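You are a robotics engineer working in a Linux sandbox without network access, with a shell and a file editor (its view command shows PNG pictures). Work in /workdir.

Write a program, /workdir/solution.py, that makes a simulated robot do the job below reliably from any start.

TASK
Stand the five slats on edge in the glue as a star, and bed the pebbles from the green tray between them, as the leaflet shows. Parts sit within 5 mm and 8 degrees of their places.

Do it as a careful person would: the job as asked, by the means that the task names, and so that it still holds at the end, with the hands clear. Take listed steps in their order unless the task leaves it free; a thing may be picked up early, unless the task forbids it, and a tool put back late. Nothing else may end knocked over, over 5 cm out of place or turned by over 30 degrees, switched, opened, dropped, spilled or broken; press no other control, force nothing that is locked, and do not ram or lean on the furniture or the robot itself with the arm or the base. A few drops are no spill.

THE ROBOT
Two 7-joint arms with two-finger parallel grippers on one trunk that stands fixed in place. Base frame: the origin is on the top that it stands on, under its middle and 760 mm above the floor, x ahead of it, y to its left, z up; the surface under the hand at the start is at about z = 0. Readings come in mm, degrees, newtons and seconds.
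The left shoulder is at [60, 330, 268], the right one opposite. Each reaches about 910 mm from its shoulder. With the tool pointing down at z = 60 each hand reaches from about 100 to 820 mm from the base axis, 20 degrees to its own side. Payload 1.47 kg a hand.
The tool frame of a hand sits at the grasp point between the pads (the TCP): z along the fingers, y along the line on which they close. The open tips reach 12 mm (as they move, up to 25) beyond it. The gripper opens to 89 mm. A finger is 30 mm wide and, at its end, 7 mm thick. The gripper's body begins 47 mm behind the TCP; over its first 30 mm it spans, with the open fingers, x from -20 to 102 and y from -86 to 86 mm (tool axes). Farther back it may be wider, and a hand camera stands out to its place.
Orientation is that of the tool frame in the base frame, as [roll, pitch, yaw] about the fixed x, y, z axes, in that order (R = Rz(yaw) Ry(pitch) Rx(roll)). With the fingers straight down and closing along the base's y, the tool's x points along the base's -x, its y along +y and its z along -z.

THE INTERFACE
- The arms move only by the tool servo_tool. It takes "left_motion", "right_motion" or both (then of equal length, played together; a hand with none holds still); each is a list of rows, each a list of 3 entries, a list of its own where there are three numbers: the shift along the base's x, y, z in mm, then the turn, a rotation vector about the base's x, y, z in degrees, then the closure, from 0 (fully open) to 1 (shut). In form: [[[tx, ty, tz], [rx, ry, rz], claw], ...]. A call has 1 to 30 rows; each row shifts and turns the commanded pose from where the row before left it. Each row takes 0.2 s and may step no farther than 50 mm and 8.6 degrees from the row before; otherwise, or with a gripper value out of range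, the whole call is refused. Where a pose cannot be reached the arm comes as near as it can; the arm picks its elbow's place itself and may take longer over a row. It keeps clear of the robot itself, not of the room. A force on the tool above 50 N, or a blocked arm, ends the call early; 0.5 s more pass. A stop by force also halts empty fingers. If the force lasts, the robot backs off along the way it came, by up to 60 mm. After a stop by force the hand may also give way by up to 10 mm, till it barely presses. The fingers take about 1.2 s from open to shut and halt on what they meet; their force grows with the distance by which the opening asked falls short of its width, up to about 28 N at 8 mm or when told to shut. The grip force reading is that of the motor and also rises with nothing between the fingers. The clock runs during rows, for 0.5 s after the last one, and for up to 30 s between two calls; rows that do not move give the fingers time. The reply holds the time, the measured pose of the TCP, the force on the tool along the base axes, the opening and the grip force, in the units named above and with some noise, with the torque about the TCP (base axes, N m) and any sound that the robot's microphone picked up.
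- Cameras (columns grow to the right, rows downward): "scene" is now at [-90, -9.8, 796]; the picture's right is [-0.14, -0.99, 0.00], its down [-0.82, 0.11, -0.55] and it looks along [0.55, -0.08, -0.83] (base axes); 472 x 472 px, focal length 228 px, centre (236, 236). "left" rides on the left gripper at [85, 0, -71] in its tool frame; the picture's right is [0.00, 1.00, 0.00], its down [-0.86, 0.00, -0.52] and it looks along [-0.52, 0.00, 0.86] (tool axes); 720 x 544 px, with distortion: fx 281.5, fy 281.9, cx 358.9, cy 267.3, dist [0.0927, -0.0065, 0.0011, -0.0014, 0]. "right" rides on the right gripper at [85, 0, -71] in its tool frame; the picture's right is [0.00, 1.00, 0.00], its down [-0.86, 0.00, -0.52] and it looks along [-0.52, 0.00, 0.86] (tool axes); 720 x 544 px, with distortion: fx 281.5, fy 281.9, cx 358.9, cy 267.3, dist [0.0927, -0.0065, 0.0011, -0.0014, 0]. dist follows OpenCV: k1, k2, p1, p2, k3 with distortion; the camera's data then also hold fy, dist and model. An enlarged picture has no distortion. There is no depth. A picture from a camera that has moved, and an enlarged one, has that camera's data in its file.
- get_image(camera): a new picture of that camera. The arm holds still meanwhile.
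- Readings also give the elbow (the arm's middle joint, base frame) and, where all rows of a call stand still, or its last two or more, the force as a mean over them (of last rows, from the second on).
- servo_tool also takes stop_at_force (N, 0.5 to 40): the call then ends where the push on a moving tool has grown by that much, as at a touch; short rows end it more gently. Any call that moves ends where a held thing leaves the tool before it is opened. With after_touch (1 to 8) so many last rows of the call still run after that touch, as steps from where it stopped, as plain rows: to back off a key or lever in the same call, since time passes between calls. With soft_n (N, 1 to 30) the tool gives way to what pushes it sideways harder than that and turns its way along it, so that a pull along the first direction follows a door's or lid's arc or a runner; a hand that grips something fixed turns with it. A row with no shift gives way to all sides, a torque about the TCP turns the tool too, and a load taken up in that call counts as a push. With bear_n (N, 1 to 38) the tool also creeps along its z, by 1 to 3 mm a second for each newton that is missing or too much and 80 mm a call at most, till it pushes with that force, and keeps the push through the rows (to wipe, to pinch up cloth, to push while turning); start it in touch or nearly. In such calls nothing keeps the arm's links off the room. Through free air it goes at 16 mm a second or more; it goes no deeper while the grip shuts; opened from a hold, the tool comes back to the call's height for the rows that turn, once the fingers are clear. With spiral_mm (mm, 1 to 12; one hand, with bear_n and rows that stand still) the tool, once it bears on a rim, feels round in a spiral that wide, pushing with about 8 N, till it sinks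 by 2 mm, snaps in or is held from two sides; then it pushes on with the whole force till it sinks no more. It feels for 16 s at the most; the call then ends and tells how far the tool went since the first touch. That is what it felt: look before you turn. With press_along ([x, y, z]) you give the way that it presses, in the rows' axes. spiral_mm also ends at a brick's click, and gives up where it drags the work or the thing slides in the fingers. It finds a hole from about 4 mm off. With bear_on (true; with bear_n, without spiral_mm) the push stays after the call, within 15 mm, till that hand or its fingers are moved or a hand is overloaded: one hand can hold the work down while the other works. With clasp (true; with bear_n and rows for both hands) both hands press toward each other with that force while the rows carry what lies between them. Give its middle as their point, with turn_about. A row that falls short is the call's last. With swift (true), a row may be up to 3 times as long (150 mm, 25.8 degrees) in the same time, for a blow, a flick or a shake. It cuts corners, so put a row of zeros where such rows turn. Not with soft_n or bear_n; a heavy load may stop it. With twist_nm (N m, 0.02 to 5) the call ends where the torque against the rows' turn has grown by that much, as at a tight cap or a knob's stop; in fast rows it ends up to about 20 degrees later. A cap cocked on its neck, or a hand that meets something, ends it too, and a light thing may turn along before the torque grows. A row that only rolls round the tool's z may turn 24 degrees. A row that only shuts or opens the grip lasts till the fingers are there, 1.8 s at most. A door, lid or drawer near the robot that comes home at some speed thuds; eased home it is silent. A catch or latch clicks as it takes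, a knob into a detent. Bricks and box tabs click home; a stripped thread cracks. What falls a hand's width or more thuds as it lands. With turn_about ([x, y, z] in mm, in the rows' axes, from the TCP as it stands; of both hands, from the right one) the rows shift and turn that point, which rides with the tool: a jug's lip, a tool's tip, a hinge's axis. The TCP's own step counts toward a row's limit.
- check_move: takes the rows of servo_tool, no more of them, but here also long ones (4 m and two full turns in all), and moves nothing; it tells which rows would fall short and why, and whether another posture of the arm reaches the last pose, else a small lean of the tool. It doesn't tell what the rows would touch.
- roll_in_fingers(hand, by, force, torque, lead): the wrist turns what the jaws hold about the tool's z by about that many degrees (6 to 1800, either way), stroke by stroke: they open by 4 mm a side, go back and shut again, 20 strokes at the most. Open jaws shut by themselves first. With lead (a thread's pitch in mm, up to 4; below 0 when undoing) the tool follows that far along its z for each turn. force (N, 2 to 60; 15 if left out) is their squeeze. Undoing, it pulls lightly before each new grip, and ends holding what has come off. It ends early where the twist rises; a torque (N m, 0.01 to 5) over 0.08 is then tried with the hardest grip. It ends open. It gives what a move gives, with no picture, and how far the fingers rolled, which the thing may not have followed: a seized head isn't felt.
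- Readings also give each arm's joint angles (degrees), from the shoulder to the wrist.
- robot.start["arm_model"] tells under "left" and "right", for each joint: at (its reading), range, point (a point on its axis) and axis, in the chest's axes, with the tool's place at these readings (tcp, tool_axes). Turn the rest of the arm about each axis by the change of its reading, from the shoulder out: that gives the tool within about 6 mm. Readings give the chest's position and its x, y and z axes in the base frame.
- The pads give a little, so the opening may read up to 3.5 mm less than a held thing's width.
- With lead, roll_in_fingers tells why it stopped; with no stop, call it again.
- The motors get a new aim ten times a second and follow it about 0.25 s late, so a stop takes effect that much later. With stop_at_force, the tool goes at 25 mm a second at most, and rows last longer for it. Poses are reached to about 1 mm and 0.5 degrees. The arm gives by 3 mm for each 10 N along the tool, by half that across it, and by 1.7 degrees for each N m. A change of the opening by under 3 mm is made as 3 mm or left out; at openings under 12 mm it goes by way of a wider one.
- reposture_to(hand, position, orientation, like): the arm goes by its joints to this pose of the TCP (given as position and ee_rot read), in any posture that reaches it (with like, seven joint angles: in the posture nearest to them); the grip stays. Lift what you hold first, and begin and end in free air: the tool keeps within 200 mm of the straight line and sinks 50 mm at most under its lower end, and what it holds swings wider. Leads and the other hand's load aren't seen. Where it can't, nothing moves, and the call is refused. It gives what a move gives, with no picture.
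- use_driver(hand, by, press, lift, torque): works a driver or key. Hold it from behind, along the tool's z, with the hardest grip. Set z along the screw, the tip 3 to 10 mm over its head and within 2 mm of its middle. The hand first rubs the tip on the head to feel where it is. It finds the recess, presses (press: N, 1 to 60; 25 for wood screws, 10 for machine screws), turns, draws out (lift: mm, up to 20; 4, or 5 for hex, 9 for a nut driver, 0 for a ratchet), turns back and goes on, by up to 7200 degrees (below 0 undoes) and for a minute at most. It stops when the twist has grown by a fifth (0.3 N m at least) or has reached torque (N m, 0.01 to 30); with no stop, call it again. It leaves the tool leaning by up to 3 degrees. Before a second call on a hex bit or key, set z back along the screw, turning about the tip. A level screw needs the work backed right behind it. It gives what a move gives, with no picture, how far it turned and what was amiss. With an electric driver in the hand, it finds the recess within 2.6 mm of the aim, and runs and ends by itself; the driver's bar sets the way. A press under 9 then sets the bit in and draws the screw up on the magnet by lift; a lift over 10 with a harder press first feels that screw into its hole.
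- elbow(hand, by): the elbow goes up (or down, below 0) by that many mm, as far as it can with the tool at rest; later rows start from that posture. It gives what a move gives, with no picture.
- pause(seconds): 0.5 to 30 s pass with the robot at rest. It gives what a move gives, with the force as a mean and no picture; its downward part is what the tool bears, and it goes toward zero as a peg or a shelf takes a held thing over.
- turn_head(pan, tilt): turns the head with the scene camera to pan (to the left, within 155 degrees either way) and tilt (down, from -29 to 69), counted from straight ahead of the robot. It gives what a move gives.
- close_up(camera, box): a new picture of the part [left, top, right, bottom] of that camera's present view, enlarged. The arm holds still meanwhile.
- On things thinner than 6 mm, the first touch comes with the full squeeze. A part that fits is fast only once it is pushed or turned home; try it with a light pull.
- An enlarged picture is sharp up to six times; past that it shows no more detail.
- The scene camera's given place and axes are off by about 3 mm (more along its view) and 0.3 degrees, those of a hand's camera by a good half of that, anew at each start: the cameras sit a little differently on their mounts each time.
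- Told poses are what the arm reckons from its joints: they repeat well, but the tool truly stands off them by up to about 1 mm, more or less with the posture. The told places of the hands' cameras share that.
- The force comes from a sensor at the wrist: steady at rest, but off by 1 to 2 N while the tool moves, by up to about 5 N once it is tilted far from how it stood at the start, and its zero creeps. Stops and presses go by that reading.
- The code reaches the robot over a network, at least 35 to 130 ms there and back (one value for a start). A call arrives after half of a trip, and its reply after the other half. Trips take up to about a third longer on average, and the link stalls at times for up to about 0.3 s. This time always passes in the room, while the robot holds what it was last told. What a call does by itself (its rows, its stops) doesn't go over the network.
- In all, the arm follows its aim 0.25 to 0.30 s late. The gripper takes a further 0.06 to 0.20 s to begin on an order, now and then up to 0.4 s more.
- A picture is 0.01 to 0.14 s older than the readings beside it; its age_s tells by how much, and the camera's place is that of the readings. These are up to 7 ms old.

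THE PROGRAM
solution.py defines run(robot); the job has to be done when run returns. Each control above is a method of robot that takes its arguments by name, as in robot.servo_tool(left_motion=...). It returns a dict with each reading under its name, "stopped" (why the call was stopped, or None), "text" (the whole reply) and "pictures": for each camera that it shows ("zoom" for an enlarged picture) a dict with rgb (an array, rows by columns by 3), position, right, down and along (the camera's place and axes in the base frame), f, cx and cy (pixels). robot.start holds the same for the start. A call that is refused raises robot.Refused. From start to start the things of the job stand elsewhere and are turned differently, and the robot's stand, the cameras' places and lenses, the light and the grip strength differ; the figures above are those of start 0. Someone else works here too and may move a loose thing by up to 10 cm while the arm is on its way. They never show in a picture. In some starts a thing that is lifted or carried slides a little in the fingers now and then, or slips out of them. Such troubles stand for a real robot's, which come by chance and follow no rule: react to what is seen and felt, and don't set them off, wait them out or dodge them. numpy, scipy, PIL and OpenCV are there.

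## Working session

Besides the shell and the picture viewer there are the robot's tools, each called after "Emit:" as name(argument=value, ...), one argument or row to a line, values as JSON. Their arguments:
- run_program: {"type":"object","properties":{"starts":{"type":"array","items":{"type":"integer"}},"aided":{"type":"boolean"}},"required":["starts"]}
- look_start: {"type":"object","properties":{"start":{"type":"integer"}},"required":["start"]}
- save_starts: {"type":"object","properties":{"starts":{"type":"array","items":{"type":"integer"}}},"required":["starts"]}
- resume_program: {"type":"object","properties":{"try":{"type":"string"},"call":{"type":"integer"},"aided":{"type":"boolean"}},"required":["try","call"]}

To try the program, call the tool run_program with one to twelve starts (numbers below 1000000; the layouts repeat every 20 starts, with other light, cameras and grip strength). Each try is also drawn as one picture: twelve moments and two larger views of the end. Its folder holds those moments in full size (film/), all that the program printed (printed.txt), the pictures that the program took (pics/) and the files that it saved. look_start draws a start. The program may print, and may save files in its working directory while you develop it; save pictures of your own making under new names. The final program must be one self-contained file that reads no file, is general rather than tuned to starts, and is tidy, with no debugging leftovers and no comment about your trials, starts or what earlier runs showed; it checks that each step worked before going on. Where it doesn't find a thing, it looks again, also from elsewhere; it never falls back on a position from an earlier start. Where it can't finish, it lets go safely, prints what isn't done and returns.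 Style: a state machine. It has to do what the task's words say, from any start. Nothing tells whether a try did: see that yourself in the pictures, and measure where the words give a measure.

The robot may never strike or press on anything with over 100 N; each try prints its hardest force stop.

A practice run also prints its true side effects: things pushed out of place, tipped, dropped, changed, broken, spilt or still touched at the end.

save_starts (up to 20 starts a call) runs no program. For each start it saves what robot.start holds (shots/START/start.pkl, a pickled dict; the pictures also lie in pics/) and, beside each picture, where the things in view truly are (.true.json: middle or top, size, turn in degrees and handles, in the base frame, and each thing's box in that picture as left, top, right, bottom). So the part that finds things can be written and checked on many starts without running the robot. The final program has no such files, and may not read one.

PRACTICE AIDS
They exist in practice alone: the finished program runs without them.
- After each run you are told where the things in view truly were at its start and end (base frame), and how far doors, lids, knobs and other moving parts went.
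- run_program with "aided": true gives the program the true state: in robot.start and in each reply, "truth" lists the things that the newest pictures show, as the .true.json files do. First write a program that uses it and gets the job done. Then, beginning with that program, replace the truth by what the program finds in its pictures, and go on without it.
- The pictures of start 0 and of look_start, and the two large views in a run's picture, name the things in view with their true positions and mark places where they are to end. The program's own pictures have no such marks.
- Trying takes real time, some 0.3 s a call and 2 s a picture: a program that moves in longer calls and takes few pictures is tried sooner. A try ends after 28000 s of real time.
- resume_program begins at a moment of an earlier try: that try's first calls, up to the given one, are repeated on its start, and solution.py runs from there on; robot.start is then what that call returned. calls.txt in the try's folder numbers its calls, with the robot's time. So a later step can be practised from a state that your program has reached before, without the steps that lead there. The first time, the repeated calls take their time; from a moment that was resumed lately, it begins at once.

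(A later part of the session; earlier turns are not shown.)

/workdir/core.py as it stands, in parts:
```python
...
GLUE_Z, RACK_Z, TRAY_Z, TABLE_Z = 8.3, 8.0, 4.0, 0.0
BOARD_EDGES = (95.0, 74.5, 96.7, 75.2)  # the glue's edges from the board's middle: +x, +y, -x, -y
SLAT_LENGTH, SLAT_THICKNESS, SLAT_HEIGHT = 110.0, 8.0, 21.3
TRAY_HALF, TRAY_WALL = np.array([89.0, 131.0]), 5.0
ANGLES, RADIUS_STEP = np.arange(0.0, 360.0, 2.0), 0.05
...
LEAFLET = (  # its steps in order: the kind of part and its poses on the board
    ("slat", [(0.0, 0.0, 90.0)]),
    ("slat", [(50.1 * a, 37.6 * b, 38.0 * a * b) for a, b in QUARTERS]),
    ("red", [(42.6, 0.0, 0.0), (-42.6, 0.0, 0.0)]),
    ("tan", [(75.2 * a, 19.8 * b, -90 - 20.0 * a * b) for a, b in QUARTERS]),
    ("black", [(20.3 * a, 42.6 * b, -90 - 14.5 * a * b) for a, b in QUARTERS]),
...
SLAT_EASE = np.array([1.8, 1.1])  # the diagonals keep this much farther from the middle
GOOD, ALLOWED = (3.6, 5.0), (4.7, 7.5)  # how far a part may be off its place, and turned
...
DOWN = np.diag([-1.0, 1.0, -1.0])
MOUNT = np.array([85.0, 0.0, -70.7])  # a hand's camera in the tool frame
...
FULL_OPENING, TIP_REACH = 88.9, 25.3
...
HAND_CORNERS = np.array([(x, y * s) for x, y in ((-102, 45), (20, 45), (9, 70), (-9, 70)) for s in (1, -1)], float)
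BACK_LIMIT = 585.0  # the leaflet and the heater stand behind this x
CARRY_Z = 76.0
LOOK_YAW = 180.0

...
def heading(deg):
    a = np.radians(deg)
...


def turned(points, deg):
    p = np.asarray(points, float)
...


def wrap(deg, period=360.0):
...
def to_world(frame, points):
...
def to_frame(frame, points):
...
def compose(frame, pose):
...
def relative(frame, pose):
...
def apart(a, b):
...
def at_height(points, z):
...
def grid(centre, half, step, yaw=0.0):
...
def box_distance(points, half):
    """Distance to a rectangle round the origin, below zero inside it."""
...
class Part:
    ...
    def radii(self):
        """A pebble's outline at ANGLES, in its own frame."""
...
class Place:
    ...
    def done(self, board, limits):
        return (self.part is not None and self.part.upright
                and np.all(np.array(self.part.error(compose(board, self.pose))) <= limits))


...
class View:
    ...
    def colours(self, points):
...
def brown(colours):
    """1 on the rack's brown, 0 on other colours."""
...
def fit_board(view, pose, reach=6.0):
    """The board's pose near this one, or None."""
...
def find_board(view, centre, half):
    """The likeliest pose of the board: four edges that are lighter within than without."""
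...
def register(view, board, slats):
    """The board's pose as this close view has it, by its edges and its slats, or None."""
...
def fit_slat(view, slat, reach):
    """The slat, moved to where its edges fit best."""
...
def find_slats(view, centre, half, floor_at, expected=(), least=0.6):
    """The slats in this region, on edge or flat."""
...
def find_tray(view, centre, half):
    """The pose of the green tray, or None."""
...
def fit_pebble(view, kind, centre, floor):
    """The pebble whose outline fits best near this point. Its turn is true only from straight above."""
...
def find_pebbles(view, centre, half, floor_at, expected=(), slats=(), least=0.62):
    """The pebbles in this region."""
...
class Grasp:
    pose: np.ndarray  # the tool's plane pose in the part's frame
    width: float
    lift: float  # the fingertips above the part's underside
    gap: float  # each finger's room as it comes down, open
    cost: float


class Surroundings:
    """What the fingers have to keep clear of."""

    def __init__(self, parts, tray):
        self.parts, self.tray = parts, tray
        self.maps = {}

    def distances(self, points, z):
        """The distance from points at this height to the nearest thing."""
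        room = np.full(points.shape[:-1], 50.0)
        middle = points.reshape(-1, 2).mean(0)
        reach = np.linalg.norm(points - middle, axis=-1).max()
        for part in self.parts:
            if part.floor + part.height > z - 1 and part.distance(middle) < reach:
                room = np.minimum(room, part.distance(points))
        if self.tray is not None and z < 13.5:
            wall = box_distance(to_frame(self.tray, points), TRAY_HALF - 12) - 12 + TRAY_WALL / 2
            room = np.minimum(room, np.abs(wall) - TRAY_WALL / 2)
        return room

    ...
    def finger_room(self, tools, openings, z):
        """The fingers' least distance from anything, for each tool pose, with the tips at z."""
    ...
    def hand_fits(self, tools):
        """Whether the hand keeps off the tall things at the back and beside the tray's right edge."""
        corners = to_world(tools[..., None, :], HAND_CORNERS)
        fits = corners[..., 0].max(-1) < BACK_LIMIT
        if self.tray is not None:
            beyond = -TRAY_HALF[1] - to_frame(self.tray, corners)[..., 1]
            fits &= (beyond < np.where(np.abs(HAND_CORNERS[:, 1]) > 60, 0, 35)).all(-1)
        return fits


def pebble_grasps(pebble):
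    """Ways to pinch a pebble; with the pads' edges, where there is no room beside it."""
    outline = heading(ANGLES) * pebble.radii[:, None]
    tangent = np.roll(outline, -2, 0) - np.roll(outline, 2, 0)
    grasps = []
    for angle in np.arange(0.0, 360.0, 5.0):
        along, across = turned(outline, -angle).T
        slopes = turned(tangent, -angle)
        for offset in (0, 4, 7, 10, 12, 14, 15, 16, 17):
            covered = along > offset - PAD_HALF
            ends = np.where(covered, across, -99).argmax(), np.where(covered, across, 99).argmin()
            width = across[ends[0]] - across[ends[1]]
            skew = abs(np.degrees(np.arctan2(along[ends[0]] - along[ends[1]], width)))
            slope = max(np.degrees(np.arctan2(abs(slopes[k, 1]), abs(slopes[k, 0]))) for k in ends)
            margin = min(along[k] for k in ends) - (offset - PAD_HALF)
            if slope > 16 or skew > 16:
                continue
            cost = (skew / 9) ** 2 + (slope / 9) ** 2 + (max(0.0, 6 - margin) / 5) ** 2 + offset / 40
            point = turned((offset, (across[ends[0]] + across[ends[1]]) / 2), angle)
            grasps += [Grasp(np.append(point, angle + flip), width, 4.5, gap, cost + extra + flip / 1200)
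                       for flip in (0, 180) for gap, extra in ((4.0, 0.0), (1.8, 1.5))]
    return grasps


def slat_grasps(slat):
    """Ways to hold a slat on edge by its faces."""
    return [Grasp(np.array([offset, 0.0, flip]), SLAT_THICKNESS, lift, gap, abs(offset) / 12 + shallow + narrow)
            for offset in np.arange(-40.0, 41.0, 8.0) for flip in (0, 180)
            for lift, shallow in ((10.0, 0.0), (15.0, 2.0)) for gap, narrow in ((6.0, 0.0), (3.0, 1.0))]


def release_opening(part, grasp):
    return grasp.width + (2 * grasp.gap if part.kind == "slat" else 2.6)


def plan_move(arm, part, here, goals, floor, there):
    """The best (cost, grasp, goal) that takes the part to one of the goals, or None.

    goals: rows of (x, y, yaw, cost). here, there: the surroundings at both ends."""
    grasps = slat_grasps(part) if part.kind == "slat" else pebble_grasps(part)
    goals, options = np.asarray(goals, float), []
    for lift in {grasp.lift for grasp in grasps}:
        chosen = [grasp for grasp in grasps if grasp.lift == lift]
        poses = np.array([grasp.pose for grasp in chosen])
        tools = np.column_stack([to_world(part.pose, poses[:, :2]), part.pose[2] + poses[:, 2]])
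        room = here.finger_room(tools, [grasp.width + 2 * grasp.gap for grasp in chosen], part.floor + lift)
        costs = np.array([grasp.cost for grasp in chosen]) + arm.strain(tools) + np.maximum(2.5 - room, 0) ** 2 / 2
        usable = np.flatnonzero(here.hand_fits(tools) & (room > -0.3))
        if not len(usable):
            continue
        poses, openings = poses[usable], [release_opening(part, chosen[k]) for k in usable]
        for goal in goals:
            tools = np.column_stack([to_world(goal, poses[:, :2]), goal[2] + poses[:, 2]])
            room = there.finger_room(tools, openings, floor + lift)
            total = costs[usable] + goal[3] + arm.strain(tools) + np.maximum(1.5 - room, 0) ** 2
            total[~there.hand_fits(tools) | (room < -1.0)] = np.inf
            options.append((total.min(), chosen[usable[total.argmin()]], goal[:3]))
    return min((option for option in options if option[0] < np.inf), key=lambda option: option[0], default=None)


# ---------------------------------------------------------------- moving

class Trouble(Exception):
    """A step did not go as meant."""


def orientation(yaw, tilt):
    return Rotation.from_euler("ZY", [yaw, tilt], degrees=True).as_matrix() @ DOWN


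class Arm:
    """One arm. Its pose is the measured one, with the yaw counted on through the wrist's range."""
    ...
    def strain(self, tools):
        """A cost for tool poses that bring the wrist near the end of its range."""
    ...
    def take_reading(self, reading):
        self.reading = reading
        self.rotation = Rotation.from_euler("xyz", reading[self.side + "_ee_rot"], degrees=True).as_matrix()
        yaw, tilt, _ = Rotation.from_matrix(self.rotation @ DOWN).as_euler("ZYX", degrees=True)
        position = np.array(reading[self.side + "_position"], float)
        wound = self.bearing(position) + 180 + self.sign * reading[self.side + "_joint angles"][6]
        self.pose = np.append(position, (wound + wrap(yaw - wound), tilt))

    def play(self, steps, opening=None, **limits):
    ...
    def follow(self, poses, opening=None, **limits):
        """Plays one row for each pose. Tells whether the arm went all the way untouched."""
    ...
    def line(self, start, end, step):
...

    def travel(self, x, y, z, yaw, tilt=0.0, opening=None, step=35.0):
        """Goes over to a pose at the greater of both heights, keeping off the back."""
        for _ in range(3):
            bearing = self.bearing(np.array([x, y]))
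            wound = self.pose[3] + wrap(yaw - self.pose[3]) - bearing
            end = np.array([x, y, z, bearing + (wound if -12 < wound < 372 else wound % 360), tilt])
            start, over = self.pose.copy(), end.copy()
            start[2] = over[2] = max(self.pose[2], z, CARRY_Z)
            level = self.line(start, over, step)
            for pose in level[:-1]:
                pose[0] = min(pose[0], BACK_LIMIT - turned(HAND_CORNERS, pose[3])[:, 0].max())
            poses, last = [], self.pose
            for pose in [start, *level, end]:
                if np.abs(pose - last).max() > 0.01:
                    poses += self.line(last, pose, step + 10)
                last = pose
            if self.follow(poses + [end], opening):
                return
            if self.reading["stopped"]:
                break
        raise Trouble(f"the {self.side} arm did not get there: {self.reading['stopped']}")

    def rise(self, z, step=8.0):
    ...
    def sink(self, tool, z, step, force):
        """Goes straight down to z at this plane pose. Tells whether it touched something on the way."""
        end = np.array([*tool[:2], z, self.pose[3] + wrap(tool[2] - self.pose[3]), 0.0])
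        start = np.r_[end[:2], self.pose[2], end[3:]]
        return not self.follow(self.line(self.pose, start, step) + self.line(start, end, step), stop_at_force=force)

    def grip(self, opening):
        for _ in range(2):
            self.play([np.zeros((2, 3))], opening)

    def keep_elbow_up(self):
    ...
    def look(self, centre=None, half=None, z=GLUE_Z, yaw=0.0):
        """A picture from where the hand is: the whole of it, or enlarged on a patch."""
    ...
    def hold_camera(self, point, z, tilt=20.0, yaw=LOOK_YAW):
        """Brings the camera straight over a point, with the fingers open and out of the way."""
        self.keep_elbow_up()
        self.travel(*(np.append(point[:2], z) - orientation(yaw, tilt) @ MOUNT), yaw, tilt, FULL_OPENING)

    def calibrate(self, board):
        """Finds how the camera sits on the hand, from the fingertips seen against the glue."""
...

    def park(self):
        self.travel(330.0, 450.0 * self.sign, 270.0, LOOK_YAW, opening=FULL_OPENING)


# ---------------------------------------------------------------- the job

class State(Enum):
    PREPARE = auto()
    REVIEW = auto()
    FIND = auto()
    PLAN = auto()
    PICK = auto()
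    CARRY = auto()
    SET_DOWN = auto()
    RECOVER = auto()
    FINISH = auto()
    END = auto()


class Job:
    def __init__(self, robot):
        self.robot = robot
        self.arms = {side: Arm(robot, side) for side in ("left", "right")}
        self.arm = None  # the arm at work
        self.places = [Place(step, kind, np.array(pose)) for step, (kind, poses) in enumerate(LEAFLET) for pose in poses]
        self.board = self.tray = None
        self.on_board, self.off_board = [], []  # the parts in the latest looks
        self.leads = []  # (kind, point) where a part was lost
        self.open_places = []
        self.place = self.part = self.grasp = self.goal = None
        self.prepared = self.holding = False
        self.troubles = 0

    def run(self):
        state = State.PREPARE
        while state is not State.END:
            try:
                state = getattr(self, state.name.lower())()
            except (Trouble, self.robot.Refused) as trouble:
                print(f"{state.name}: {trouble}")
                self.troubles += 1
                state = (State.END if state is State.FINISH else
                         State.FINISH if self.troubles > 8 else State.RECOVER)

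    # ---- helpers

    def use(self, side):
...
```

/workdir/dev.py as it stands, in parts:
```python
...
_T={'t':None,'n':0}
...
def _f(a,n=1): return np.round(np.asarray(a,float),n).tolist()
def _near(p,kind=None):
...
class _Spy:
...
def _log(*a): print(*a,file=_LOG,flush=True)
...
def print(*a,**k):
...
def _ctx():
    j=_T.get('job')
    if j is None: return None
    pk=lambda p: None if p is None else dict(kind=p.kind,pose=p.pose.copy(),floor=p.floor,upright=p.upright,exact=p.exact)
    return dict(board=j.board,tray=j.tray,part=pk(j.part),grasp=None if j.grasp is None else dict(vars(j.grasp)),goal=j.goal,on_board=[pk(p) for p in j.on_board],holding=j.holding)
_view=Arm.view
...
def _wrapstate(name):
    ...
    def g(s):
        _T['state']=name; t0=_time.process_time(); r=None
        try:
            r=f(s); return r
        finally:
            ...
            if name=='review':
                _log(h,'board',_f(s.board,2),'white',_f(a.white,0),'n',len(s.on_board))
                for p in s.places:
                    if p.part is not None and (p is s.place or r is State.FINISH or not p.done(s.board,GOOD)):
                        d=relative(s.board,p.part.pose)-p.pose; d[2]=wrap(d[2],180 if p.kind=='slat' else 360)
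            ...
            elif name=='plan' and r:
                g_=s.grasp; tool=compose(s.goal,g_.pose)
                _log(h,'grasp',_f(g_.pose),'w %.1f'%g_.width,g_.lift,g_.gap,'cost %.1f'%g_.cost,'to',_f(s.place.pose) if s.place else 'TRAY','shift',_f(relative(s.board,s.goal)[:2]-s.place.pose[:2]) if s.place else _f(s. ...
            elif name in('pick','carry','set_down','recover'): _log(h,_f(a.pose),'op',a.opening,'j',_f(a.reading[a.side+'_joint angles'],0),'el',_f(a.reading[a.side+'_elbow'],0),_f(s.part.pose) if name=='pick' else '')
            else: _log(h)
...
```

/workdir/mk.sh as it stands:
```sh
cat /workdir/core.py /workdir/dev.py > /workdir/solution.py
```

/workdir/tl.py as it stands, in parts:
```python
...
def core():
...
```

View /workdir/tmp/a.png

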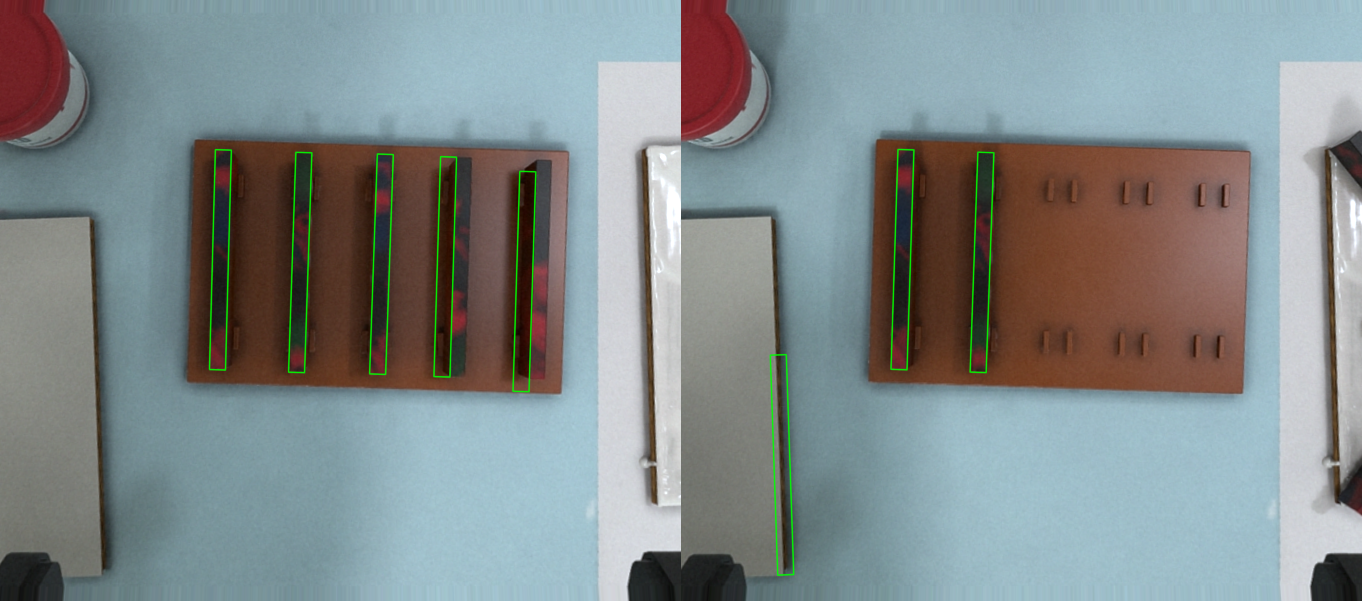

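```bash
cd /workdir && python - <<'E'
s=open('core.py').read()
def rep(a,b,n=1):
    global s
    assert s.count(a)>=1,a
    s=s.replace(a,b) if n==0 else s.replace(a,b,n)
def between(a,b,new):
    global s
    i=s.index(a); j=s.index(b,i) if b else len(s)
    s=s[:i]+new+s[j:]

rep('''    cost: float


class Surroundings:
    """What the fingers have to keep clear of."""

    def __init__(self, parts, tray):
        self.parts, self.tray = parts, tray
''','''    cost: float


@dataclass
class Move:
    cost: float
    grasp: Grasp
    goal: np.ndarray
    floor: float
    place: Place = None  # None where the part is only set aside


class Surroundings:
    """What the fingers have to keep clear of."""

    def __init__(self, parts, board, tray, mishaps):
        self.parts, self.board, self.tray, self.mishaps = parts, board, tray, mishaps
''')
rep('''        if self.tray is not None and z < 13.5:''','''        if z < GLUE_Z + 0.5:
            room = np.minimum(room, box_distance(to_frame(self.board, points), BOARD_EDGES[2:]))
        if self.tray is not None and z < 13.5:''')
rep('''            fits &= (beyond < np.where(np.abs(HAND_CORNERS[:, 1]) > 60, 0, 35)).all(-1)
        return fits
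''','''            fits &= (beyond < np.where(np.abs(HAND_CORNERS[:, 1]) > 60, 0, 35)).all(-1)
        return fits

    def distrust(self, tools):
        """A cost for tool poses like those at which something went wrong."""
        return sum(2.0 * (np.linalg.norm(tools[:, :2] - tool[:2], axis=-1) < 6) * (np.abs(wrap(tools[:, 2] - tool[2], 180)) < 12)
                   for tool in self.mishaps)
''')
between("def pebble_grasps(","    outline = heading(ANGLES) * pebble.radii",'''def pebble_grasps(pebble):
    """Ways to pinch a pebble; with the pads' edges, where there is no room beside it."""
    if not pebble.exact:
        width = 2 * pebble.radii.max()
        return [Grasp(np.append(offset * heading(angle), angle + flip), width, 4.5, gap, offset / 6 + extra)
                for angle in np.arange(0.0, 360.0, 10.0) for offset in (0, 6, 11) for flip in (0, 180)
                for gap, extra in ((4.0, 0.0), (0.5, 2.0))]
''')
between("def slat_grasps(","# ---------------------------------------------------------------- moving",'''def slat_grasps(slat):
    """Ways to hold a slat on edge by its faces, or a flat one by its edges with room for a second hand."""
    if slat.upright:
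        holds = [(offset, flip, lift, abs(offset) / 12 + shallow) for offset in np.arange(-40.0, 41.0, 8.0)
                 for flip in (0, 180) for lift, shallow in ((10.0, 0.0), (15.0, 2.0))]
    else:
        holds = [(offset * side, 90 + 90 * side, 2.0, abs(offset - 32) / 8)
                 for offset in (24.0, 32.0, 40.0, 48.0) for side in (1, -1)]
    return [Grasp(np.array([offset, 0.0, flip]), 2 * slat.half[1], lift, gap, cost + narrow)
            for offset, flip, lift, cost in holds for gap, narrow in ((6.0, 0.0), (3.0, 1.0))]


def tools_over(pose, grasps):
    poses = np.array([grasp.pose for grasp in grasps])
    return np.column_stack([to_world(pose, poses[:, :2]), pose[2] + poses[:, 2]])


def rate_grasps(arm, grasps, pose, floor, around, openings, wanted, least):
    """What it costs to have the fingers down at a part in this pose, for each grasp."""
    tools, lifts = tools_over(pose, grasps), np.array([grasp.lift for grasp in grasps])
    room = np.zeros(len(grasps))
    for lift in set(lifts):
        room[lifts == lift] = around.finger_room(tools[lifts == lift], openings[lifts == lift], floor + lift)
    costs = arm.strain(tools) + around.distrust(tools) + np.maximum(wanted - room, 0) ** 2 * 1.4 / wanted
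    return np.where(around.hand_fits(tools) & (room > least), costs, np.inf)


def usable_grasps(arm, part, around):
    """The grasps with which the fingers get at the part where it lies, with what that costs."""
    grasps = slat_grasps(part) if part.kind == "slat" else pebble_grasps(part)
    openings = np.array([grasp.width + 2 * grasp.gap for grasp in grasps])
    costs = rate_grasps(arm, grasps, part.pose, part.floor, around, openings, 2.5, -0.3)
    return [replace(grasp, cost=grasp.cost + cost) for grasp, cost in zip(grasps, costs) if cost < np.inf]


def best_move(arm, grasps, goals, floor, around):
    """The cheapest way to set a part down at one of the goals (x, y, yaw, cost), or None."""
    moves = []
    openings = np.array([grasp.width + 2 * RELEASE_GAP for grasp in grasps])
    for goal in np.array(goals) if grasps else ():
        costs = rate_grasps(arm, grasps, goal[:3], floor, around, openings, 1.5, -1.0)
        costs += goal[3] + np.array([grasp.cost for grasp in grasps])
        moves.append(Move(costs.min(), grasps[costs.argmin()], goal[:3], floor))
    return cheapest(moves)


def cheapest(moves):
    return min((move for move in moves if move and move.cost < np.inf), key=lambda move: move.cost, default=None)


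''')
rep("CARRY_Z = 76.0\n","CARRY_Z, HANDOVER_Z = 76.0, 100.0\nRELEASE_GAP = 1.3\n")
rep('''def orientation(yaw, tilt):
    return Rotation.from_euler("ZY", [yaw, tilt], degrees=True).as_matrix() @ DOWN''','''def orientation(yaw, tilt=0.0, roll=0.0):
    return Rotation.from_euler("ZYX", [yaw, tilt, roll], degrees=True).as_matrix() @ DOWN''')
rep("yaw, tilt, _ = Rotation","yaw, tilt, roll = Rotation")
rep("(wound + wrap(yaw - wound), tilt))","(wound + wrap(yaw - wound), tilt, roll))")
rep("def travel(self, x, y, z, yaw, tilt=0.0, opening=None","def travel(self, x, y, z, yaw, tilt=0.0, roll=0.0, opening=None")
rep("else wound % 360), tilt])","else wound % 360), tilt, roll])")
rep("wrap(tool[2] - self.pose[3]), 0.0])","wrap(tool[2] - self.pose[3]), 0.0, 0.0])")
rep('''    def grip(self, opening):
        for _ in range(2):
            self.play([np.zeros((2, 3))], opening)
''','''    def reach(self, distance, step, **limits):
        """Goes along the fingers, or back. Tells whether it went all the way untouched."""
        end = self.pose + np.r_[self.rotation[:, 2] * distance, 0, 0, 0]
        return self.follow(self.line(self.pose, end, step) + [end], **limits)

    def grip(self, opening, **limits):
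        for _ in range(2):
            self.play([np.zeros((2, 3))], opening, **limits)

    def holds(self):
        return self.asked == 0 and self.opening > 3.5
''')
rep('''        """Brings the camera straight over a point, with the fingers open and out of the way."""
        self.keep_elbow_up()
        self.travel(*(np.append(point[:2], z) - orientation(yaw, tilt) @ MOUNT), yaw, tilt, FULL_OPENING)''',
'''        """Brings the camera straight over a point, with empty fingers open and out of the way."""
        self.keep_elbow_up()
        position = np.append(point[:2], z) - orientation(yaw, tilt) @ MOUNT
        self.travel(*position, yaw, tilt, opening=None if self.holds() else FULL_OPENING)''')

between("class State(Enum):",None,'''class State(Enum):
    PREPARE = auto()
    REVIEW = auto()
    FIND = auto()
    PLAN = auto()
    PICK = auto()
    STAND_UP = auto()
    CARRY = auto()
    SET_DOWN = auto()
    RECOVER = auto()
    FINISH = auto()
    END = auto()


class Job:
    def __init__(self, robot):
        self.robot = robot
        self.arms = {side: Arm(robot, side) for side in ("left", "right")}
        self.arm = None  # the arm at work
        self.places = [Place(step, kind, np.array(pose)) for step, (kind, poses) in enumerate(LEAFLET) for pose in poses]
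        self.board = self.tray = None
        self.on_board, self.off_board = [], []  # the parts in the latest looks
        self.strays = []  # those on the board that are not in a place
        self.open_places = []  # of the step in hand
        self.leads = []  # (kind, point): where a part was lost or set aside
        self.mishaps = []  # tool poses at which the fingers met something or took no hold
        self.part = self.move = self.held_width = None
        self.doubted = None  # where a part last failed to show between the fingers
        self.prepared = self.inspected = False
        self.troubles = 0

    def run(self):
        state = State.PREPARE
        while state is not State.END:
            try:
                state = getattr(self, state.name.lower())()
            except (Trouble, self.robot.Refused) as trouble:
                print(f"{state.name}: {trouble}")
                self.troubles += 1
                state = (State.END if state is State.FINISH else
                         State.FINISH if self.troubles > 10 else State.RECOVER)

    # ---- looking

    @property
    def other_arm(self):
        return self.arms["right" if self.arm.side == "left" else "left"]

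    def use(self, side):
        """Puts this arm to work and the other one out of its way. Tells whether that was a change."""
        changed = self.arm is not self.arms[side]
        if changed:
            self.arm = self.arms[side]
            self.other_arm.park()
        return changed

    def floor_at(self, view, point):
        """The height that a part at this point rests on."""
        if box_distance(to_frame(self.board, point[:2]), BOARD_EDGES[:2]) < 0:
            return GLUE_Z
        if self.tray is not None and box_distance(to_frame(self.tray, point[:2]), TRAY_HALF) < 0:
            return TRAY_Z
        around = view.colours(at_height(point[:2] + 19 * heading(ANGLES), RACK_Z))
        return RACK_Z if brown(around).mean() > 0.22 else TABLE_Z

    def board_guesses(self):
        """Where the board may be: where it was, then as it shows from high up."""
        if self.board is not None:
            yield self.board
        for lookout in ((360, 0), (330, -130), (330, 130), (400, 0)):
            self.arm.hold_camera(lookout, 430.0)
            yield find_board(self.arm.look(), np.array([360.0, lookout[1]]), (130, 200))

    def locate_board(self):
        """Measures the board from above and gives that view."""
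        for guess in self.board_guesses():
            if self.arm.mount_error is None:
                self.arm.calibrate(guess)
            self.arm.hold_camera(guess, 310.0)
            view = self.arm.look(guess, (125, 125))
            board = fit_board(view, guess)
            if board is not None:
                for part in self.on_board:
                    part.pose = compose(board, relative(self.board, part.pose))
                self.board = board
                return view
        raise Trouble("the glued board is not to be seen")

    def look_closely(self, part):
        """The part as it shows from straight above, or None."""
        if part.kind == "slat":
            self.arm.hold_camera(part.pose, 240.0)
            seen = find_slats(self.arm.look(part.pose, (85, 85)), part.pose, (25, 25), self.floor_at)
            return min(seen, key=lambda slat: apart(slat.pose, part.pose), default=None)
        self.arm.hold_camera(part.pose, 205.0, tilt=8.0)
        seen = fit_pebble(self.arm.look(part.pose, (22, 22), part.floor + 8), part.kind, part.pose, part.floor)
        return seen if seen.fit > 0.55 and apart(seen.pose, part.pose) < 5 else None

    def look_over(self, centre, half, kind):
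        """The slats or the pebbles that lie in this region and not on the board."""
        self.arm.hold_camera(centre, 130 + 1.5 * max(half))
        view = self.arm.look(centre, np.add(half, 20))
        if kind == "slat":
            parts = find_slats(view, centre, half, self.floor_at)
        else:
            tray = find_tray(view, centre, np.add(half, 20))
            self.tray = self.tray if tray is None else tray
            parts = find_pebbles(view, centre, half, self.floor_at, slats=self.on_board)
        return [part for part in parts if part.floor != GLUE_Z]

    def stock_regions(self, kind):
        """Where to look for a part: the likeliest region first."""
        for lead in [lead for lead in self.leads if lead[0] == kind]:
            yield lead[1], (110, 110)
            self.leads = [other for other in self.leads if other is not lead]
        if kind == "slat":
            yield self.board[:2] + (10, 240), (130, 150)
        else:
            for lookout in ((400, self.board[1] - 250), (350, self.board[1] - 350)):
                if self.tray is not None:
                    yield self.tray[:2], TRAY_HALF + 5
                self.arm.hold_camera(lookout, 430.0)
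                tray = find_tray(self.arm.look(), lookout, (220, 300))
                self.tray = self.tray if tray is None else tray
        for shift in ((90, -120), (-90, -120), (90, 90), (-90, 90), (90, 300), (-90, 300), (90, -330)):
            if abs(shift[1] - 100 * self.arm.sign) < 300:
                yield self.board[:2] + shift, (115, 125)

    def take_stock(self, view):
        """Settles what lies on the board, and what lies in each place."""
        known = self.on_board
        slats = find_slats(view, self.board, (100, 100), self.floor_at, [part for part in known if part.kind == "slat"])
        pebbles = find_pebbles(view, self.board, (105, 105), self.floor_at,
                               [part for part in known if part.kind != "slat"], slats)
        self.on_board = [slat for slat in slats if slat.floor == GLUE_Z]
        for pebble in pebbles:
            same = [old for old in known if old.exact and old.kind == pebble.kind and apart(old.pose, pebble.pose) < 1.5]
            seen = same[0] if same else self.look_closely(pebble) if pebble.floor == GLUE_Z else None
            if seen is not None:
                self.on_board.append(replace(seen, pose=np.append(pebble.pose[:2], seen.pose[2])))
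        for place in self.places:
            pose = compose(self.board, place.pose)
            near = [part for part in self.on_board if part.kind == place.kind and apart(part.pose, pose) < 15]
            place.part = min(near, key=lambda part: apart(part.pose, pose), default=None)

    # ---- planning

    def surroundings(self, *without):
        parts = [part for part in self.on_board + self.off_board if part not in without]
        return Surroundings(parts, self.board, self.tray, self.mishaps)

    def goals_for(self, part, place, around):
        """Free poses close to a place, with what it costs to be that far off it."""
        pose = compose(self.board, place.pose)
        if place.kind == "slat":
            shifts, flips = [turned(np.sign(place.pose[:2]) * SLAT_EASE, self.board[2])], (0, 180)
        else:
            shifts = [np.zeros(2)] + [size * heading(angle) for size in (1.1, 2.2, 3.1) for angle in np.arange(0.0, 360.0, 30.0)]
            flips = (0,)
        outline = replace(part, pose=pose).outline()
        return [(*(pose[:2] + shift), pose[2] + flip, 0.3 * shift @ shift) for shift in shifts for flip in flips
                if around.room(outline + shift, GLUE_Z + 8).min() > (-1 if place.kind == "slat" else 1)]

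    def move_to_place(self, part, grasps, around):
        """The best way straight to an open place, or None."""
        moves = []
        for place in self.open_places if part.exact else ():
            if place.kind == part.kind and place.part in (None, self.part):
                move = best_move(self.arm, grasps, self.goals_for(part, place, around), GLUE_Z, around)
                moves.append(move and replace(move, place=place))
                if move and (move.cost < 2 or part.kind == "slat"):
                    break
        return cheapest(moves)

    def move_aside(self, part, grasps, around):
        """The best way to a free spot: in the tray for a pebble, in front of the board for a slat."""
        if part.kind == "slat":
            goals = [(*to_world(self.board, (x, 0)), self.board[2] + yaw, -x / 20) for x in (-128, -160) for yaw in (90, -90)]
            goals = [goal for goal in goals if around.distances(np.array([goal[:2]]), 0.0)[0] > 20]
            return best_move(self.arm, grasps, goals, TABLE_Z, around)
        spots = to_world(self.tray, grid((0, 0), TRAY_HALF - (70, 70), 4.0).reshape(-1, 2))
        spot = spots[around.distances(spots, GLUE_Z + 1).argmax()]
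        goals = [(*spot, part.pose[2] + turn, abs(turn) / 200) for turn in range(-135, 181, 45)]
        return best_move(self.arm, grasps, goals, TRAY_Z, around)

    def make_room(self):
        """The neighbour to take away so that the fingers get at the part, or None."""
        def rank(other):
            still_stuck = not usable_grasps(self.arm, self.part, self.surroundings(self.part, other))
            return still_stuck, other.kind == "slat", other.gap(self.part)

        return min((other for other in self.on_board + self.off_board
                    if other is not self.part and other.gap(self.part) < 20
                    and usable_grasps(self.arm, other, self.surroundings(other))), key=rank, default=None)

    # ---- handling

    def tool_over(self, pose):
        return compose(pose, self.move.grasp.pose)

    def tool_height(self, floor):
        return floor + self.move.grasp.lift + TIP_REACH

    def check_hold(self):
        if not self.arm.holds():
            raise Trouble(f"the {self.part.kind} part has left the fingers")
        if self.move.place is not None and abs(self.arm.opening - self.held_width) > 2:
            raise Trouble(f"the {self.part.kind} part has turned in the fingers")

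    def lower(self, tool, z):
        """Lowers the held part till it rests. Tells how far above z that is."""
        for depth, step, force in ((-3, 2.5, 2.5), (3, 0.6, 1.5), (10, 1.0, 1.5)):
            if self.arm.sink(tool, z - depth, step, force):
                break
        return self.arm.pose[2] - z

    def let_go(self):
        self.arm.grip(self.arm.opening + 2 * RELEASE_GAP + 1)
        self.held_width = None
        self.arm.rise(CARRY_Z)

    # ---- states

    def prepare(self):
        """Tunes both hands' cameras on the bare glue."""
        for side in ("right", "left"):
            self.use(side)
            glue = self.locate_board().colours(at_height(grid(self.board, (80, 60), 3.0, self.board[2]), GLUE_Z))
            self.arm.white = self.arm.white * np.median(glue, (0, 1))
        self.prepared = True
        return State.REVIEW

    def review(self):
        """Measures the board and all on it, and settles which places come next."""
        self.take_stock(self.locate_board())
        todo = [place for place in self.places
                if place.tries < 7 and not place.done(self.board, GOOD if place.tries < 3 else ALLOWED)]
        if not todo and not self.inspected:
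            self.inspected = True
            self.on_board = [replace(part, exact=False) for part in self.on_board]
            return State.REVIEW
        if not todo:
            return State.FINISH
        settled = [place.part for place in self.places if place not in todo]
        self.strays = [part for part in self.on_board if part not in settled]
        self.open_places = [place for place in todo if place.step == todo[0].step]
        return State.FIND

    def find(self):
        """Chooses the part: one that lies amiss on the board, else one from the stock."""
        self.part = min(self.strays, key=lambda part: part.kind == "slat", default=None)
        kind = (self.part or self.open_places[0]).kind
        if self.use("left" if kind == "slat" else "right"):
            self.locate_board()
        if self.part is not None:
            return State.PLAN
        for centre, half in self.stock_regions(kind):
            self.off_board = self.look_over(centre, half, kind)
            choices = [part for part in self.off_board if part.kind == kind]
            for part in sorted(choices, key=lambda part: (part.fit < 0.7, apart(part.pose, self.board))):
                seen = self.look_closely(part)
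                if seen is not None and seen.floor != GLUE_Z:
                    self.off_board = [other for other in self.off_board if other.gap(seen) > -3 and other is not part]
                    self.part = seen
                    return State.PLAN
        self.open_places[0].tries += 4
        raise Trouble(f"no {kind} part is to be found")

    def plan(self):
        """Settles the grasp and the goal. A part that cannot go straight to a place is set aside first."""
        part, around = self.part, self.surroundings(self.part)
        grasps = usable_grasps(self.arm, part, around)
        if not grasps:
            self.part = self.make_room()
            if self.part is None:
                self.open_places[0].tries += 2
                raise Trouble(f"the fingers have no room at the {part.kind} part")
            part, around = self.part, self.surroundings(self.part)
            self.open_places, grasps = [], usable_grasps(self.arm, part, around)
        if part.kind == "slat" and not part.upright:
            grasp = min(grasps, key=lambda grasp: grasp.cost)
            self.move = Move(grasp.cost, grasp, part.pose, part.floor)
            return State.PICK
        self.move = self.move_to_place(part, grasps, around)
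        if self.move is None or self.move.cost > 4 and part.kind != "slat":
            aside = self.move_aside(part, grasps, around)
            if aside and self.move:
                moved = replace(part, pose=aside.goal, floor=aside.floor)
                onward = self.move_to_place(moved, usable_grasps(self.arm, moved, around), around)
                aside = onward and replace(aside, cost=aside.cost + onward.cost + 1.5)
            self.move = cheapest([self.move, aside])
        if self.move is None:
            raise Trouble(f"there is no room to set the {part.kind} part down")
        if self.move.place is None and self.open_places:
            self.open_places[0].tries += 0.5
        return State.PICK

    def pick(self):
        arm, part, grasp = self.arm, self.part, self.move.grasp
        tool = self.tool_over(part.pose)
        arm.travel(*tool[:2], CARRY_Z, tool[2], opening=grasp.width + 2 * grasp.gap)
        if part.kind == "slat":
            seen = fit_slat(arm.look(part.pose, (66, 24), part.floor + part.height, part.pose[2]), part, 3.0)
        else:
            seen = fit_pebble(arm.look(part.pose, (22, 22), part.floor + 8), part.kind, part.pose, part.floor)
        if seen.fit > (0.55 if part.kind == "slat" else 0.2) and apart(seen.pose, part.pose) < 3:
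            part.pose = seen.pose if part.kind == "slat" else part.pose
        elif self.doubted is None or apart(self.doubted, part.pose) > 2.5:
            self.doubted = part.pose
            raise Trouble(f"the {part.kind} part does not show where it was")
        tool, z = self.tool_over(part.pose), self.tool_height(part.floor)
        arm.travel(*tool[:2], CARRY_Z, tool[2])
        self.mishaps.append(tool)
        if arm.sink(tool, z + 14, 4.0, 2.5) or arm.sink(tool, z, 3.0, 2.5):
            if arm.pose[2] > z + 4:
                raise Trouble(f"a finger met something beside the {part.kind} part")
            arm.rise(arm.pose[2] + 1)
        arm.grip(0.0)
        if not arm.holds() or abs(arm.opening + 1 - grasp.width) > (4 if part.exact else 14):
            raise Trouble(f"the fingers closed to {arm.opening} mm on a width of {grasp.width:.1f} mm")
        self.mishaps.pop()
        self.held_width = arm.opening
        self.on_board = [other for other in self.on_board if other is not part]
        self.off_board = [other for other in self.off_board if other is not part]
        self.leads = [lead for lead in self.leads if lead[0] != part.kind or apart(lead[1], part.pose) > 160]
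        arm.rise(CARRY_Z)
        self.check_hold()
        return State.STAND_UP if part.kind == "slat" and not part.upright else State.CARRY

    def stand_up(self):
        """Passes a slat that was taken flat to the other hand, which takes it by its faces."""
        giver, taker, grasp = self.arm, self.other_arm, self.move.grasp
        middle = np.array([300.0, self.board[1] / 2, HANDOVER_Z])
        offsets = abs(grasp.pose[0]), abs(grasp.pose[0]) - 64
        depths = TIP_REACH + grasp.lift - SLAT_THICKNESS / 2, TIP_REACH + 10 - SLAT_HEIGHT / 2 + 45
        turns = (180.0, 0.0, 45.0 * giver.sign), (0.0, 0.0, 45.0 * giver.sign)
        for arm, offset, depth, turn, opening in zip((giver, taker), offsets, depths, turns, (None, 34.0)):
            position = middle + (offset, 0, 0) - depth * orientation(*turn)[:, 2]
            arm.travel(*position, *turn, opening=opening, step=25.0)
            arm.travel(*position, *turn)
            self.check_hold()
        if taker.reach(45.0, 3.0, stop_at_force=3.0):
            taker.grip(0.0, soft_n=3.0)
        if not taker.holds() or taker.opening > SLAT_THICKNESS + 3:
            taker.grip(34.0)
            taker.reach(-45.0, 6.0)
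            raise Trouble("the second hand took no hold of the slat")
        giver.grip(SLAT_HEIGHT + 14)
        self.arm, self.held_width = taker, taker.opening
        self.part = replace(self.part, upright=True)
        giver.reach(-45.0, 6.0)
        giver.park()
        self.move.grasp = Grasp(np.array([offsets[1], 0.0, 0.0]), SLAT_THICKNESS, 10.0, 6.0, 0.0)
        return State.RECOVER

    def carry(self):
        """Takes the part over its goal, and makes sure that the board is still there."""
        tool = self.tool_over(self.move.goal)
        self.arm.travel(*tool[:2], CARRY_Z, tool[2], step=25.0)
        self.check_hold()
        slats = [part for part in self.on_board if part.kind == "slat"]
        if self.move.place is not None and register(self.arm.look(), self.board, slats) is None:
            goal = relative(self.board, self.move.goal)
            self.locate_board()
            self.move.goal = compose(self.board, goal)
            tool = self.tool_over(self.move.goal)
        self.arm.travel(*tool[:2], CARRY_Z, tool[2], step=25.0)
        return State.SET_DOWN

    def set_down(self):
        part, move = self.part, self.move
        tool = self.tool_over(move.goal)
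        above = self.lower(tool, self.tool_height(move.floor))
        self.check_hold()
        if move.place is not None:
            move.place.tries += 1
            if above > 6:
                self.mishaps.append(tool)
                raise Trouble(f"the {part.kind} part came to rest {above:.0f} mm above the glue")
        self.let_go()
        if move.place is not None:
            self.on_board.append(Part(part.kind, move.goal, GLUE_Z))
        elif part.kind == "slat":
            self.leads.append((part.kind, move.goal[:2]))
        return State.REVIEW

    def recover(self):
        """Gets the hand clear, and has what it holds set aside."""
        if not self.prepared:
            return State.PREPARE
        if self.held_width is not None and not self.arm.holds():
            self.held_width = None
            self.leads.append((self.part.kind, self.arm.pose[:2].copy()))
        if self.held_width is None and self.arm.pose[2] < CARRY_Z - 15:
            self.arm.grip(max(self.arm.asked, self.arm.opening + 4))
        self.arm.rise(CARRY_Z)
        self.other_arm.park()
        if self.held_width is None:
            return State.REVIEW
        aside = self.move_aside(self.part, [self.move.grasp], self.surroundings(self.part))
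        self.move = aside or Move(0.0, self.move.grasp, self.part.pose, self.part.floor)
        return State.CARRY

    def finish(self):
        missing = [place for place in self.places if self.board is None or not place.done(self.board, ALLOWED)]
        for place in missing:
            print(f"Not done: the {place.kind} part at {place.pose[:2].round().tolist()} on the board.")
        if not missing:
            print("The star is complete.")
        if self.held_width is not None and self.recover() is State.CARRY:
            self.carry()
            self.set_down()
        for arm in self.arms.values():
            arm.park()
        return State.END


def run(robot):
    Job(robot).run()
''')
rep('''    def park(self):
        self.travel(330.0, 450.0 * self.sign, 270.0, LOOK_YAW, opening=FULL_OPENING)''','''    def park(self):
        spot = np.array([330.0, 450.0 * self.sign, 270.0])
        if np.linalg.norm(self.pose[:3] - spot) > 10:
            self.travel(*spot, LOOK_YAW, opening=FULL_OPENING)''')
rep('''        return (self.part is not None and self.part.upright
''','''        return (self.part is not None and self.part.exact and (self.part.upright or self.kind != "slat")
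''')
open('core.py','w').write(s)

d=open('dev.py').read()
d=d.replace("grasp=None if j.grasp is None else dict(vars(j.grasp)),goal=j.goal,","grasp=None if j.move is None else dict(vars(j.move.grasp)),goal=j.move and j.move.goal,").replace("holding=j.holding","holding=j.held_width")
d=d.replace("(p is s.place or r is State.FINISH","(s.move and p is s.move.place or r is State.FINISH")
i=d.index("                g_=s.grasp; tool"); j=d.index("            elif name in('pick'")
d=d[:i]+"""                m=s.move; g_=m.grasp; tool=compose(m.goal,g_.pose)
                _log(h,s.part.kind,'grasp',_f(g_.pose),'w %.1f'%g_.width,g_.lift,g_.gap,'cost %.1f'%m.cost,'to',_f(m.place.pose) if m.place else 'ASIDE','shift',_f(relative(s.board,m.goal)[:2]-m.place.pose[:2]) if m.place else _f(m.goal),'room %.1f'%s.surroundings(s.part).finger_room(tool,g_.width+2.6,m.floor+g_.lift))
"""+d[j:]
d=d.replace("elif name in('pick','carry','set_down','recover')","elif name in('pick','carry','set_down','recover','stand_up')")
d=d.replace("_log(h,'board',_f(s.board,2),'white',_f(a.white,0),'n',len(s.on_board))","_log(h,'board',_f(s.board,2),'white',_f(a.white,0),'n',len(s.on_board))\n                for p in s.strays if r is State.FIND else []: _log('       STRAY',p.kind,_f(relative(s.board,p.pose)),bool(p.upright),bool(p.exact),'%.2f'%p.fit,_near(p.pose,p.kind))")
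d=d.replace("s.k>750","s.k>1100")
open('dev.py','w').write(d)
E
python -c "import core"; grep -n "Job(_Spy" dev.py
```

```text
90:    j=_T['job']=Job(_Spy(robot))
```

```bash
cd /workdir && python - <<'E'
d=open('dev.py').read()
i=d.index("def run(robot):")
d=d[:i]+'''_carry=Job.carry
def _ca(s):
    k=_T['carries']=_T.get('carries',0)+1
    if k in DROPS: _T['drop']=DROPS[k]
    return _carry(s)
Job.carry=_ca
_play=Arm.play
def _pl(s,steps,opening=None,**kw):
    f=_T.pop('drop',None)
    if f is None: return _play(s,steps,opening,**kw)
    k=int(f*(len(steps)-1)); steps=list(steps)+[np.zeros((2,3))]*max(0,min(30-len(steps),k+6-len(steps)))
    rows=[[list(map(float,a)),list(map(float,b)),float(1-(s.opening+8)/FULL_OPENING) if k<=i<k+3 else 1.0] for i,(a,b) in enumerate(steps)]
    _log('   FORCED DROP row',k,'of',len(rows))
    s.take_reading(s.robot.servo_tool(**{s.side+'_motion':rows}))
Arm.play=_pl
def run(robot):
    spy=_Spy(robot)
    if RESUME:
        a,b=spy.get_image(camera='left'),spy.get_image(camera='right')
        spy.start=dict(spy.pause(seconds=0.5),pictures={**a['pictures'],**b['pictures']})
    j=_T['job']=Job(spy)
    if RESUME:
        for side,(m,w) in RESUME['arms'].items(): j.arms[side].mount_error=np.array(m); j.arms[side].white=np.array(w)
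        j.board=np.array(RESUME['board']); j.prepared=True
        def prep():
            for arm in j.arms.values():
                if arm.pose[2]<60: arm.grip(arm.opening+4)
                arm.rise(CARRY_Z)
            j.use(RESUME['side']); return State.REVIEW
        j.prepare=prep
    if STOP_AT:
        rv=j.review
        def review():
            r=rv()
            return State.END if r is State.FIND and j.open_places[0].step>=STOP_AT and not j.strays else r
        j.review=review
    try: j.run()
    finally: _pickle.dump(_VS,open('views.pkl','wb'))
'''
open('dev.py','w').write(d)
open('mk.py','w').write('''import sys,re,glob,pickle
# usage: python mk.py [resume=RUN:side] [drops={..}] [stop=N]
a=dict(x.split('=',1) for x in sys.argv[1:]); R=None
if 'resume' in a:
    run,side=a['resume'].split(':'); d=glob.glob(f'/workdir/runs/{run}*')[0]; log=open(d+'/log.txt').read()
    vs=pickle.load(open(d+'/views.pkl','rb'))
    R=dict(side=side,board=[float(x) for x in vs[-1]['ctx']['board']],arms={})
    for s in('left','right'):
        w=[v['white'] for v in vs if v['side']==s and v['state']!='prepare']
        R['arms'][s]=(eval(re.search(r'mount %s (\\[.*?\\])'%s,log).group(1)),[float(x) for x in (w[-1] if w else [v['white'] for v in vs if v['side']==s][-1])])
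open('/workdir/solution.py','w').write(open('/workdir/core.py').read()+f"\\nRESUME={R!r}\\nDROPS={a.get('drops','{}')}\\nSTOP_AT={a.get('stop',0)}\\n"+open('/workdir/dev.py').read())
''')
E
rm mk.sh; python mk.py resume=014_start3:left stop=2 && grep -n "^RESUME" solution.py && python -c "import ast;ast.parse(open('solution.py').read())"
```

```text
1236:RESUME={'side': 'left', 'board': [357.7532295293116, -46.57726811811118, 1.6133333333333322], 'arms': {'left': ([0.38, 0.11, 0.72], [217.0410213470459, 207.4999976158142, 203.398428440094]), 'right': ([-0.02, -0.86, -0.89], [242.0, 231.0, 223.0])}}
```

Emit:
resume_program(
  try="014_start3",
  call=77,
  aided=true,
)

```text
start 3: the program ran to its end; ended at 377 s after 118 calls; force stops 0; side effects: none; picture: runs/016_start3/film.png
truly, at the start (base frame, mm): painted slat middle [336.0, 251.0, 19.0], turned -64.0 degrees; painted slat middle [353.0, 215.0, 19.0], turned -64.0 degrees; painted slat middle [370.0, 179.0, 19.0], turned -64.0 degrees; painted slat middle [388.0, 143.0, 19.0], turned -64.0 degrees; painted slat middle [405.0, 107.0, 19.0], turned -64.0 degrees; oval pebble middle [504.0, -254.0, 13.0], turned -5.0 degrees; oval pebble middle [450.0, -403.0, 13.0], turned 4.0 degrees; oval pebble middle [509.0, -402.0, 12.0], turned -11.0 degrees; oval pebble middle [395.0, -302.0, 12.0], turned -10.0 degrees; oval pebble middle [509.0, -350.0, 12.0], turned -10.0 degrees; oval pebble middle [396.0, -201.0, 12.0], turned 4.0 degrees; oval pebble middle [507.0, -202.0, 12.0], turned -23.0 degrees; oval pebble middle [393.0, -253.0, 12.0], turned -20.0 degrees; oval pebble middle [396.0, -403.0, 12.0], turned -15.0 degrees; oval pebble middle [449.0, -303.0, 12.0], turned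 12.0 degrees; oval pebble middle [448.0, -253.0, 12.0], turned 16.0 degrees
truly, at the end (base frame, mm): painted slat middle [307.0, -86.0, 19.0], turned -51.0 degrees; painted slat middle [410.0, -84.0, 19.0], turned -127.0 degrees; painted slat middle [304.0, -9.0, 19.0], turned 54.0 degrees; painted slat middle [408.0, -7.0, 19.0], turned -50.0 degrees; painted slat middle [357.0, -46.0, 19.0], turned 1.0 degrees; oval pebble middle [450.0, -403.0, 13.0], turned 4.0 degrees; oval pebble middle [395.0, -302.0, 12.0], turned -10.0 degrees; oval pebble middle [396.0, -201.0, 12.0], turned 4.0 degrees; oval pebble middle [507.0, -202.0, 12.0], turned -23.0 degrees; oval pebble middle [393.0, -253.0, 12.0], turned -20.0 degrees; oval pebble middle [396.0, -403.0, 12.0], turned -15.0 degrees; oval pebble middle [449.0, -303.0, 12.0], turned 12.0 degrees; oval pebble middle [448.0, -253.0, 12.0], turned 16.0 degrees; oval pebble middle [452.0, -202.0, 12.0], turned 19.0 degrees; oval pebble middle [396.0, -351.0, 12.0], turned -5.0 degrees; glued panel middle [357.0, -43.0, 4.0], turned -89.0 degrees
```

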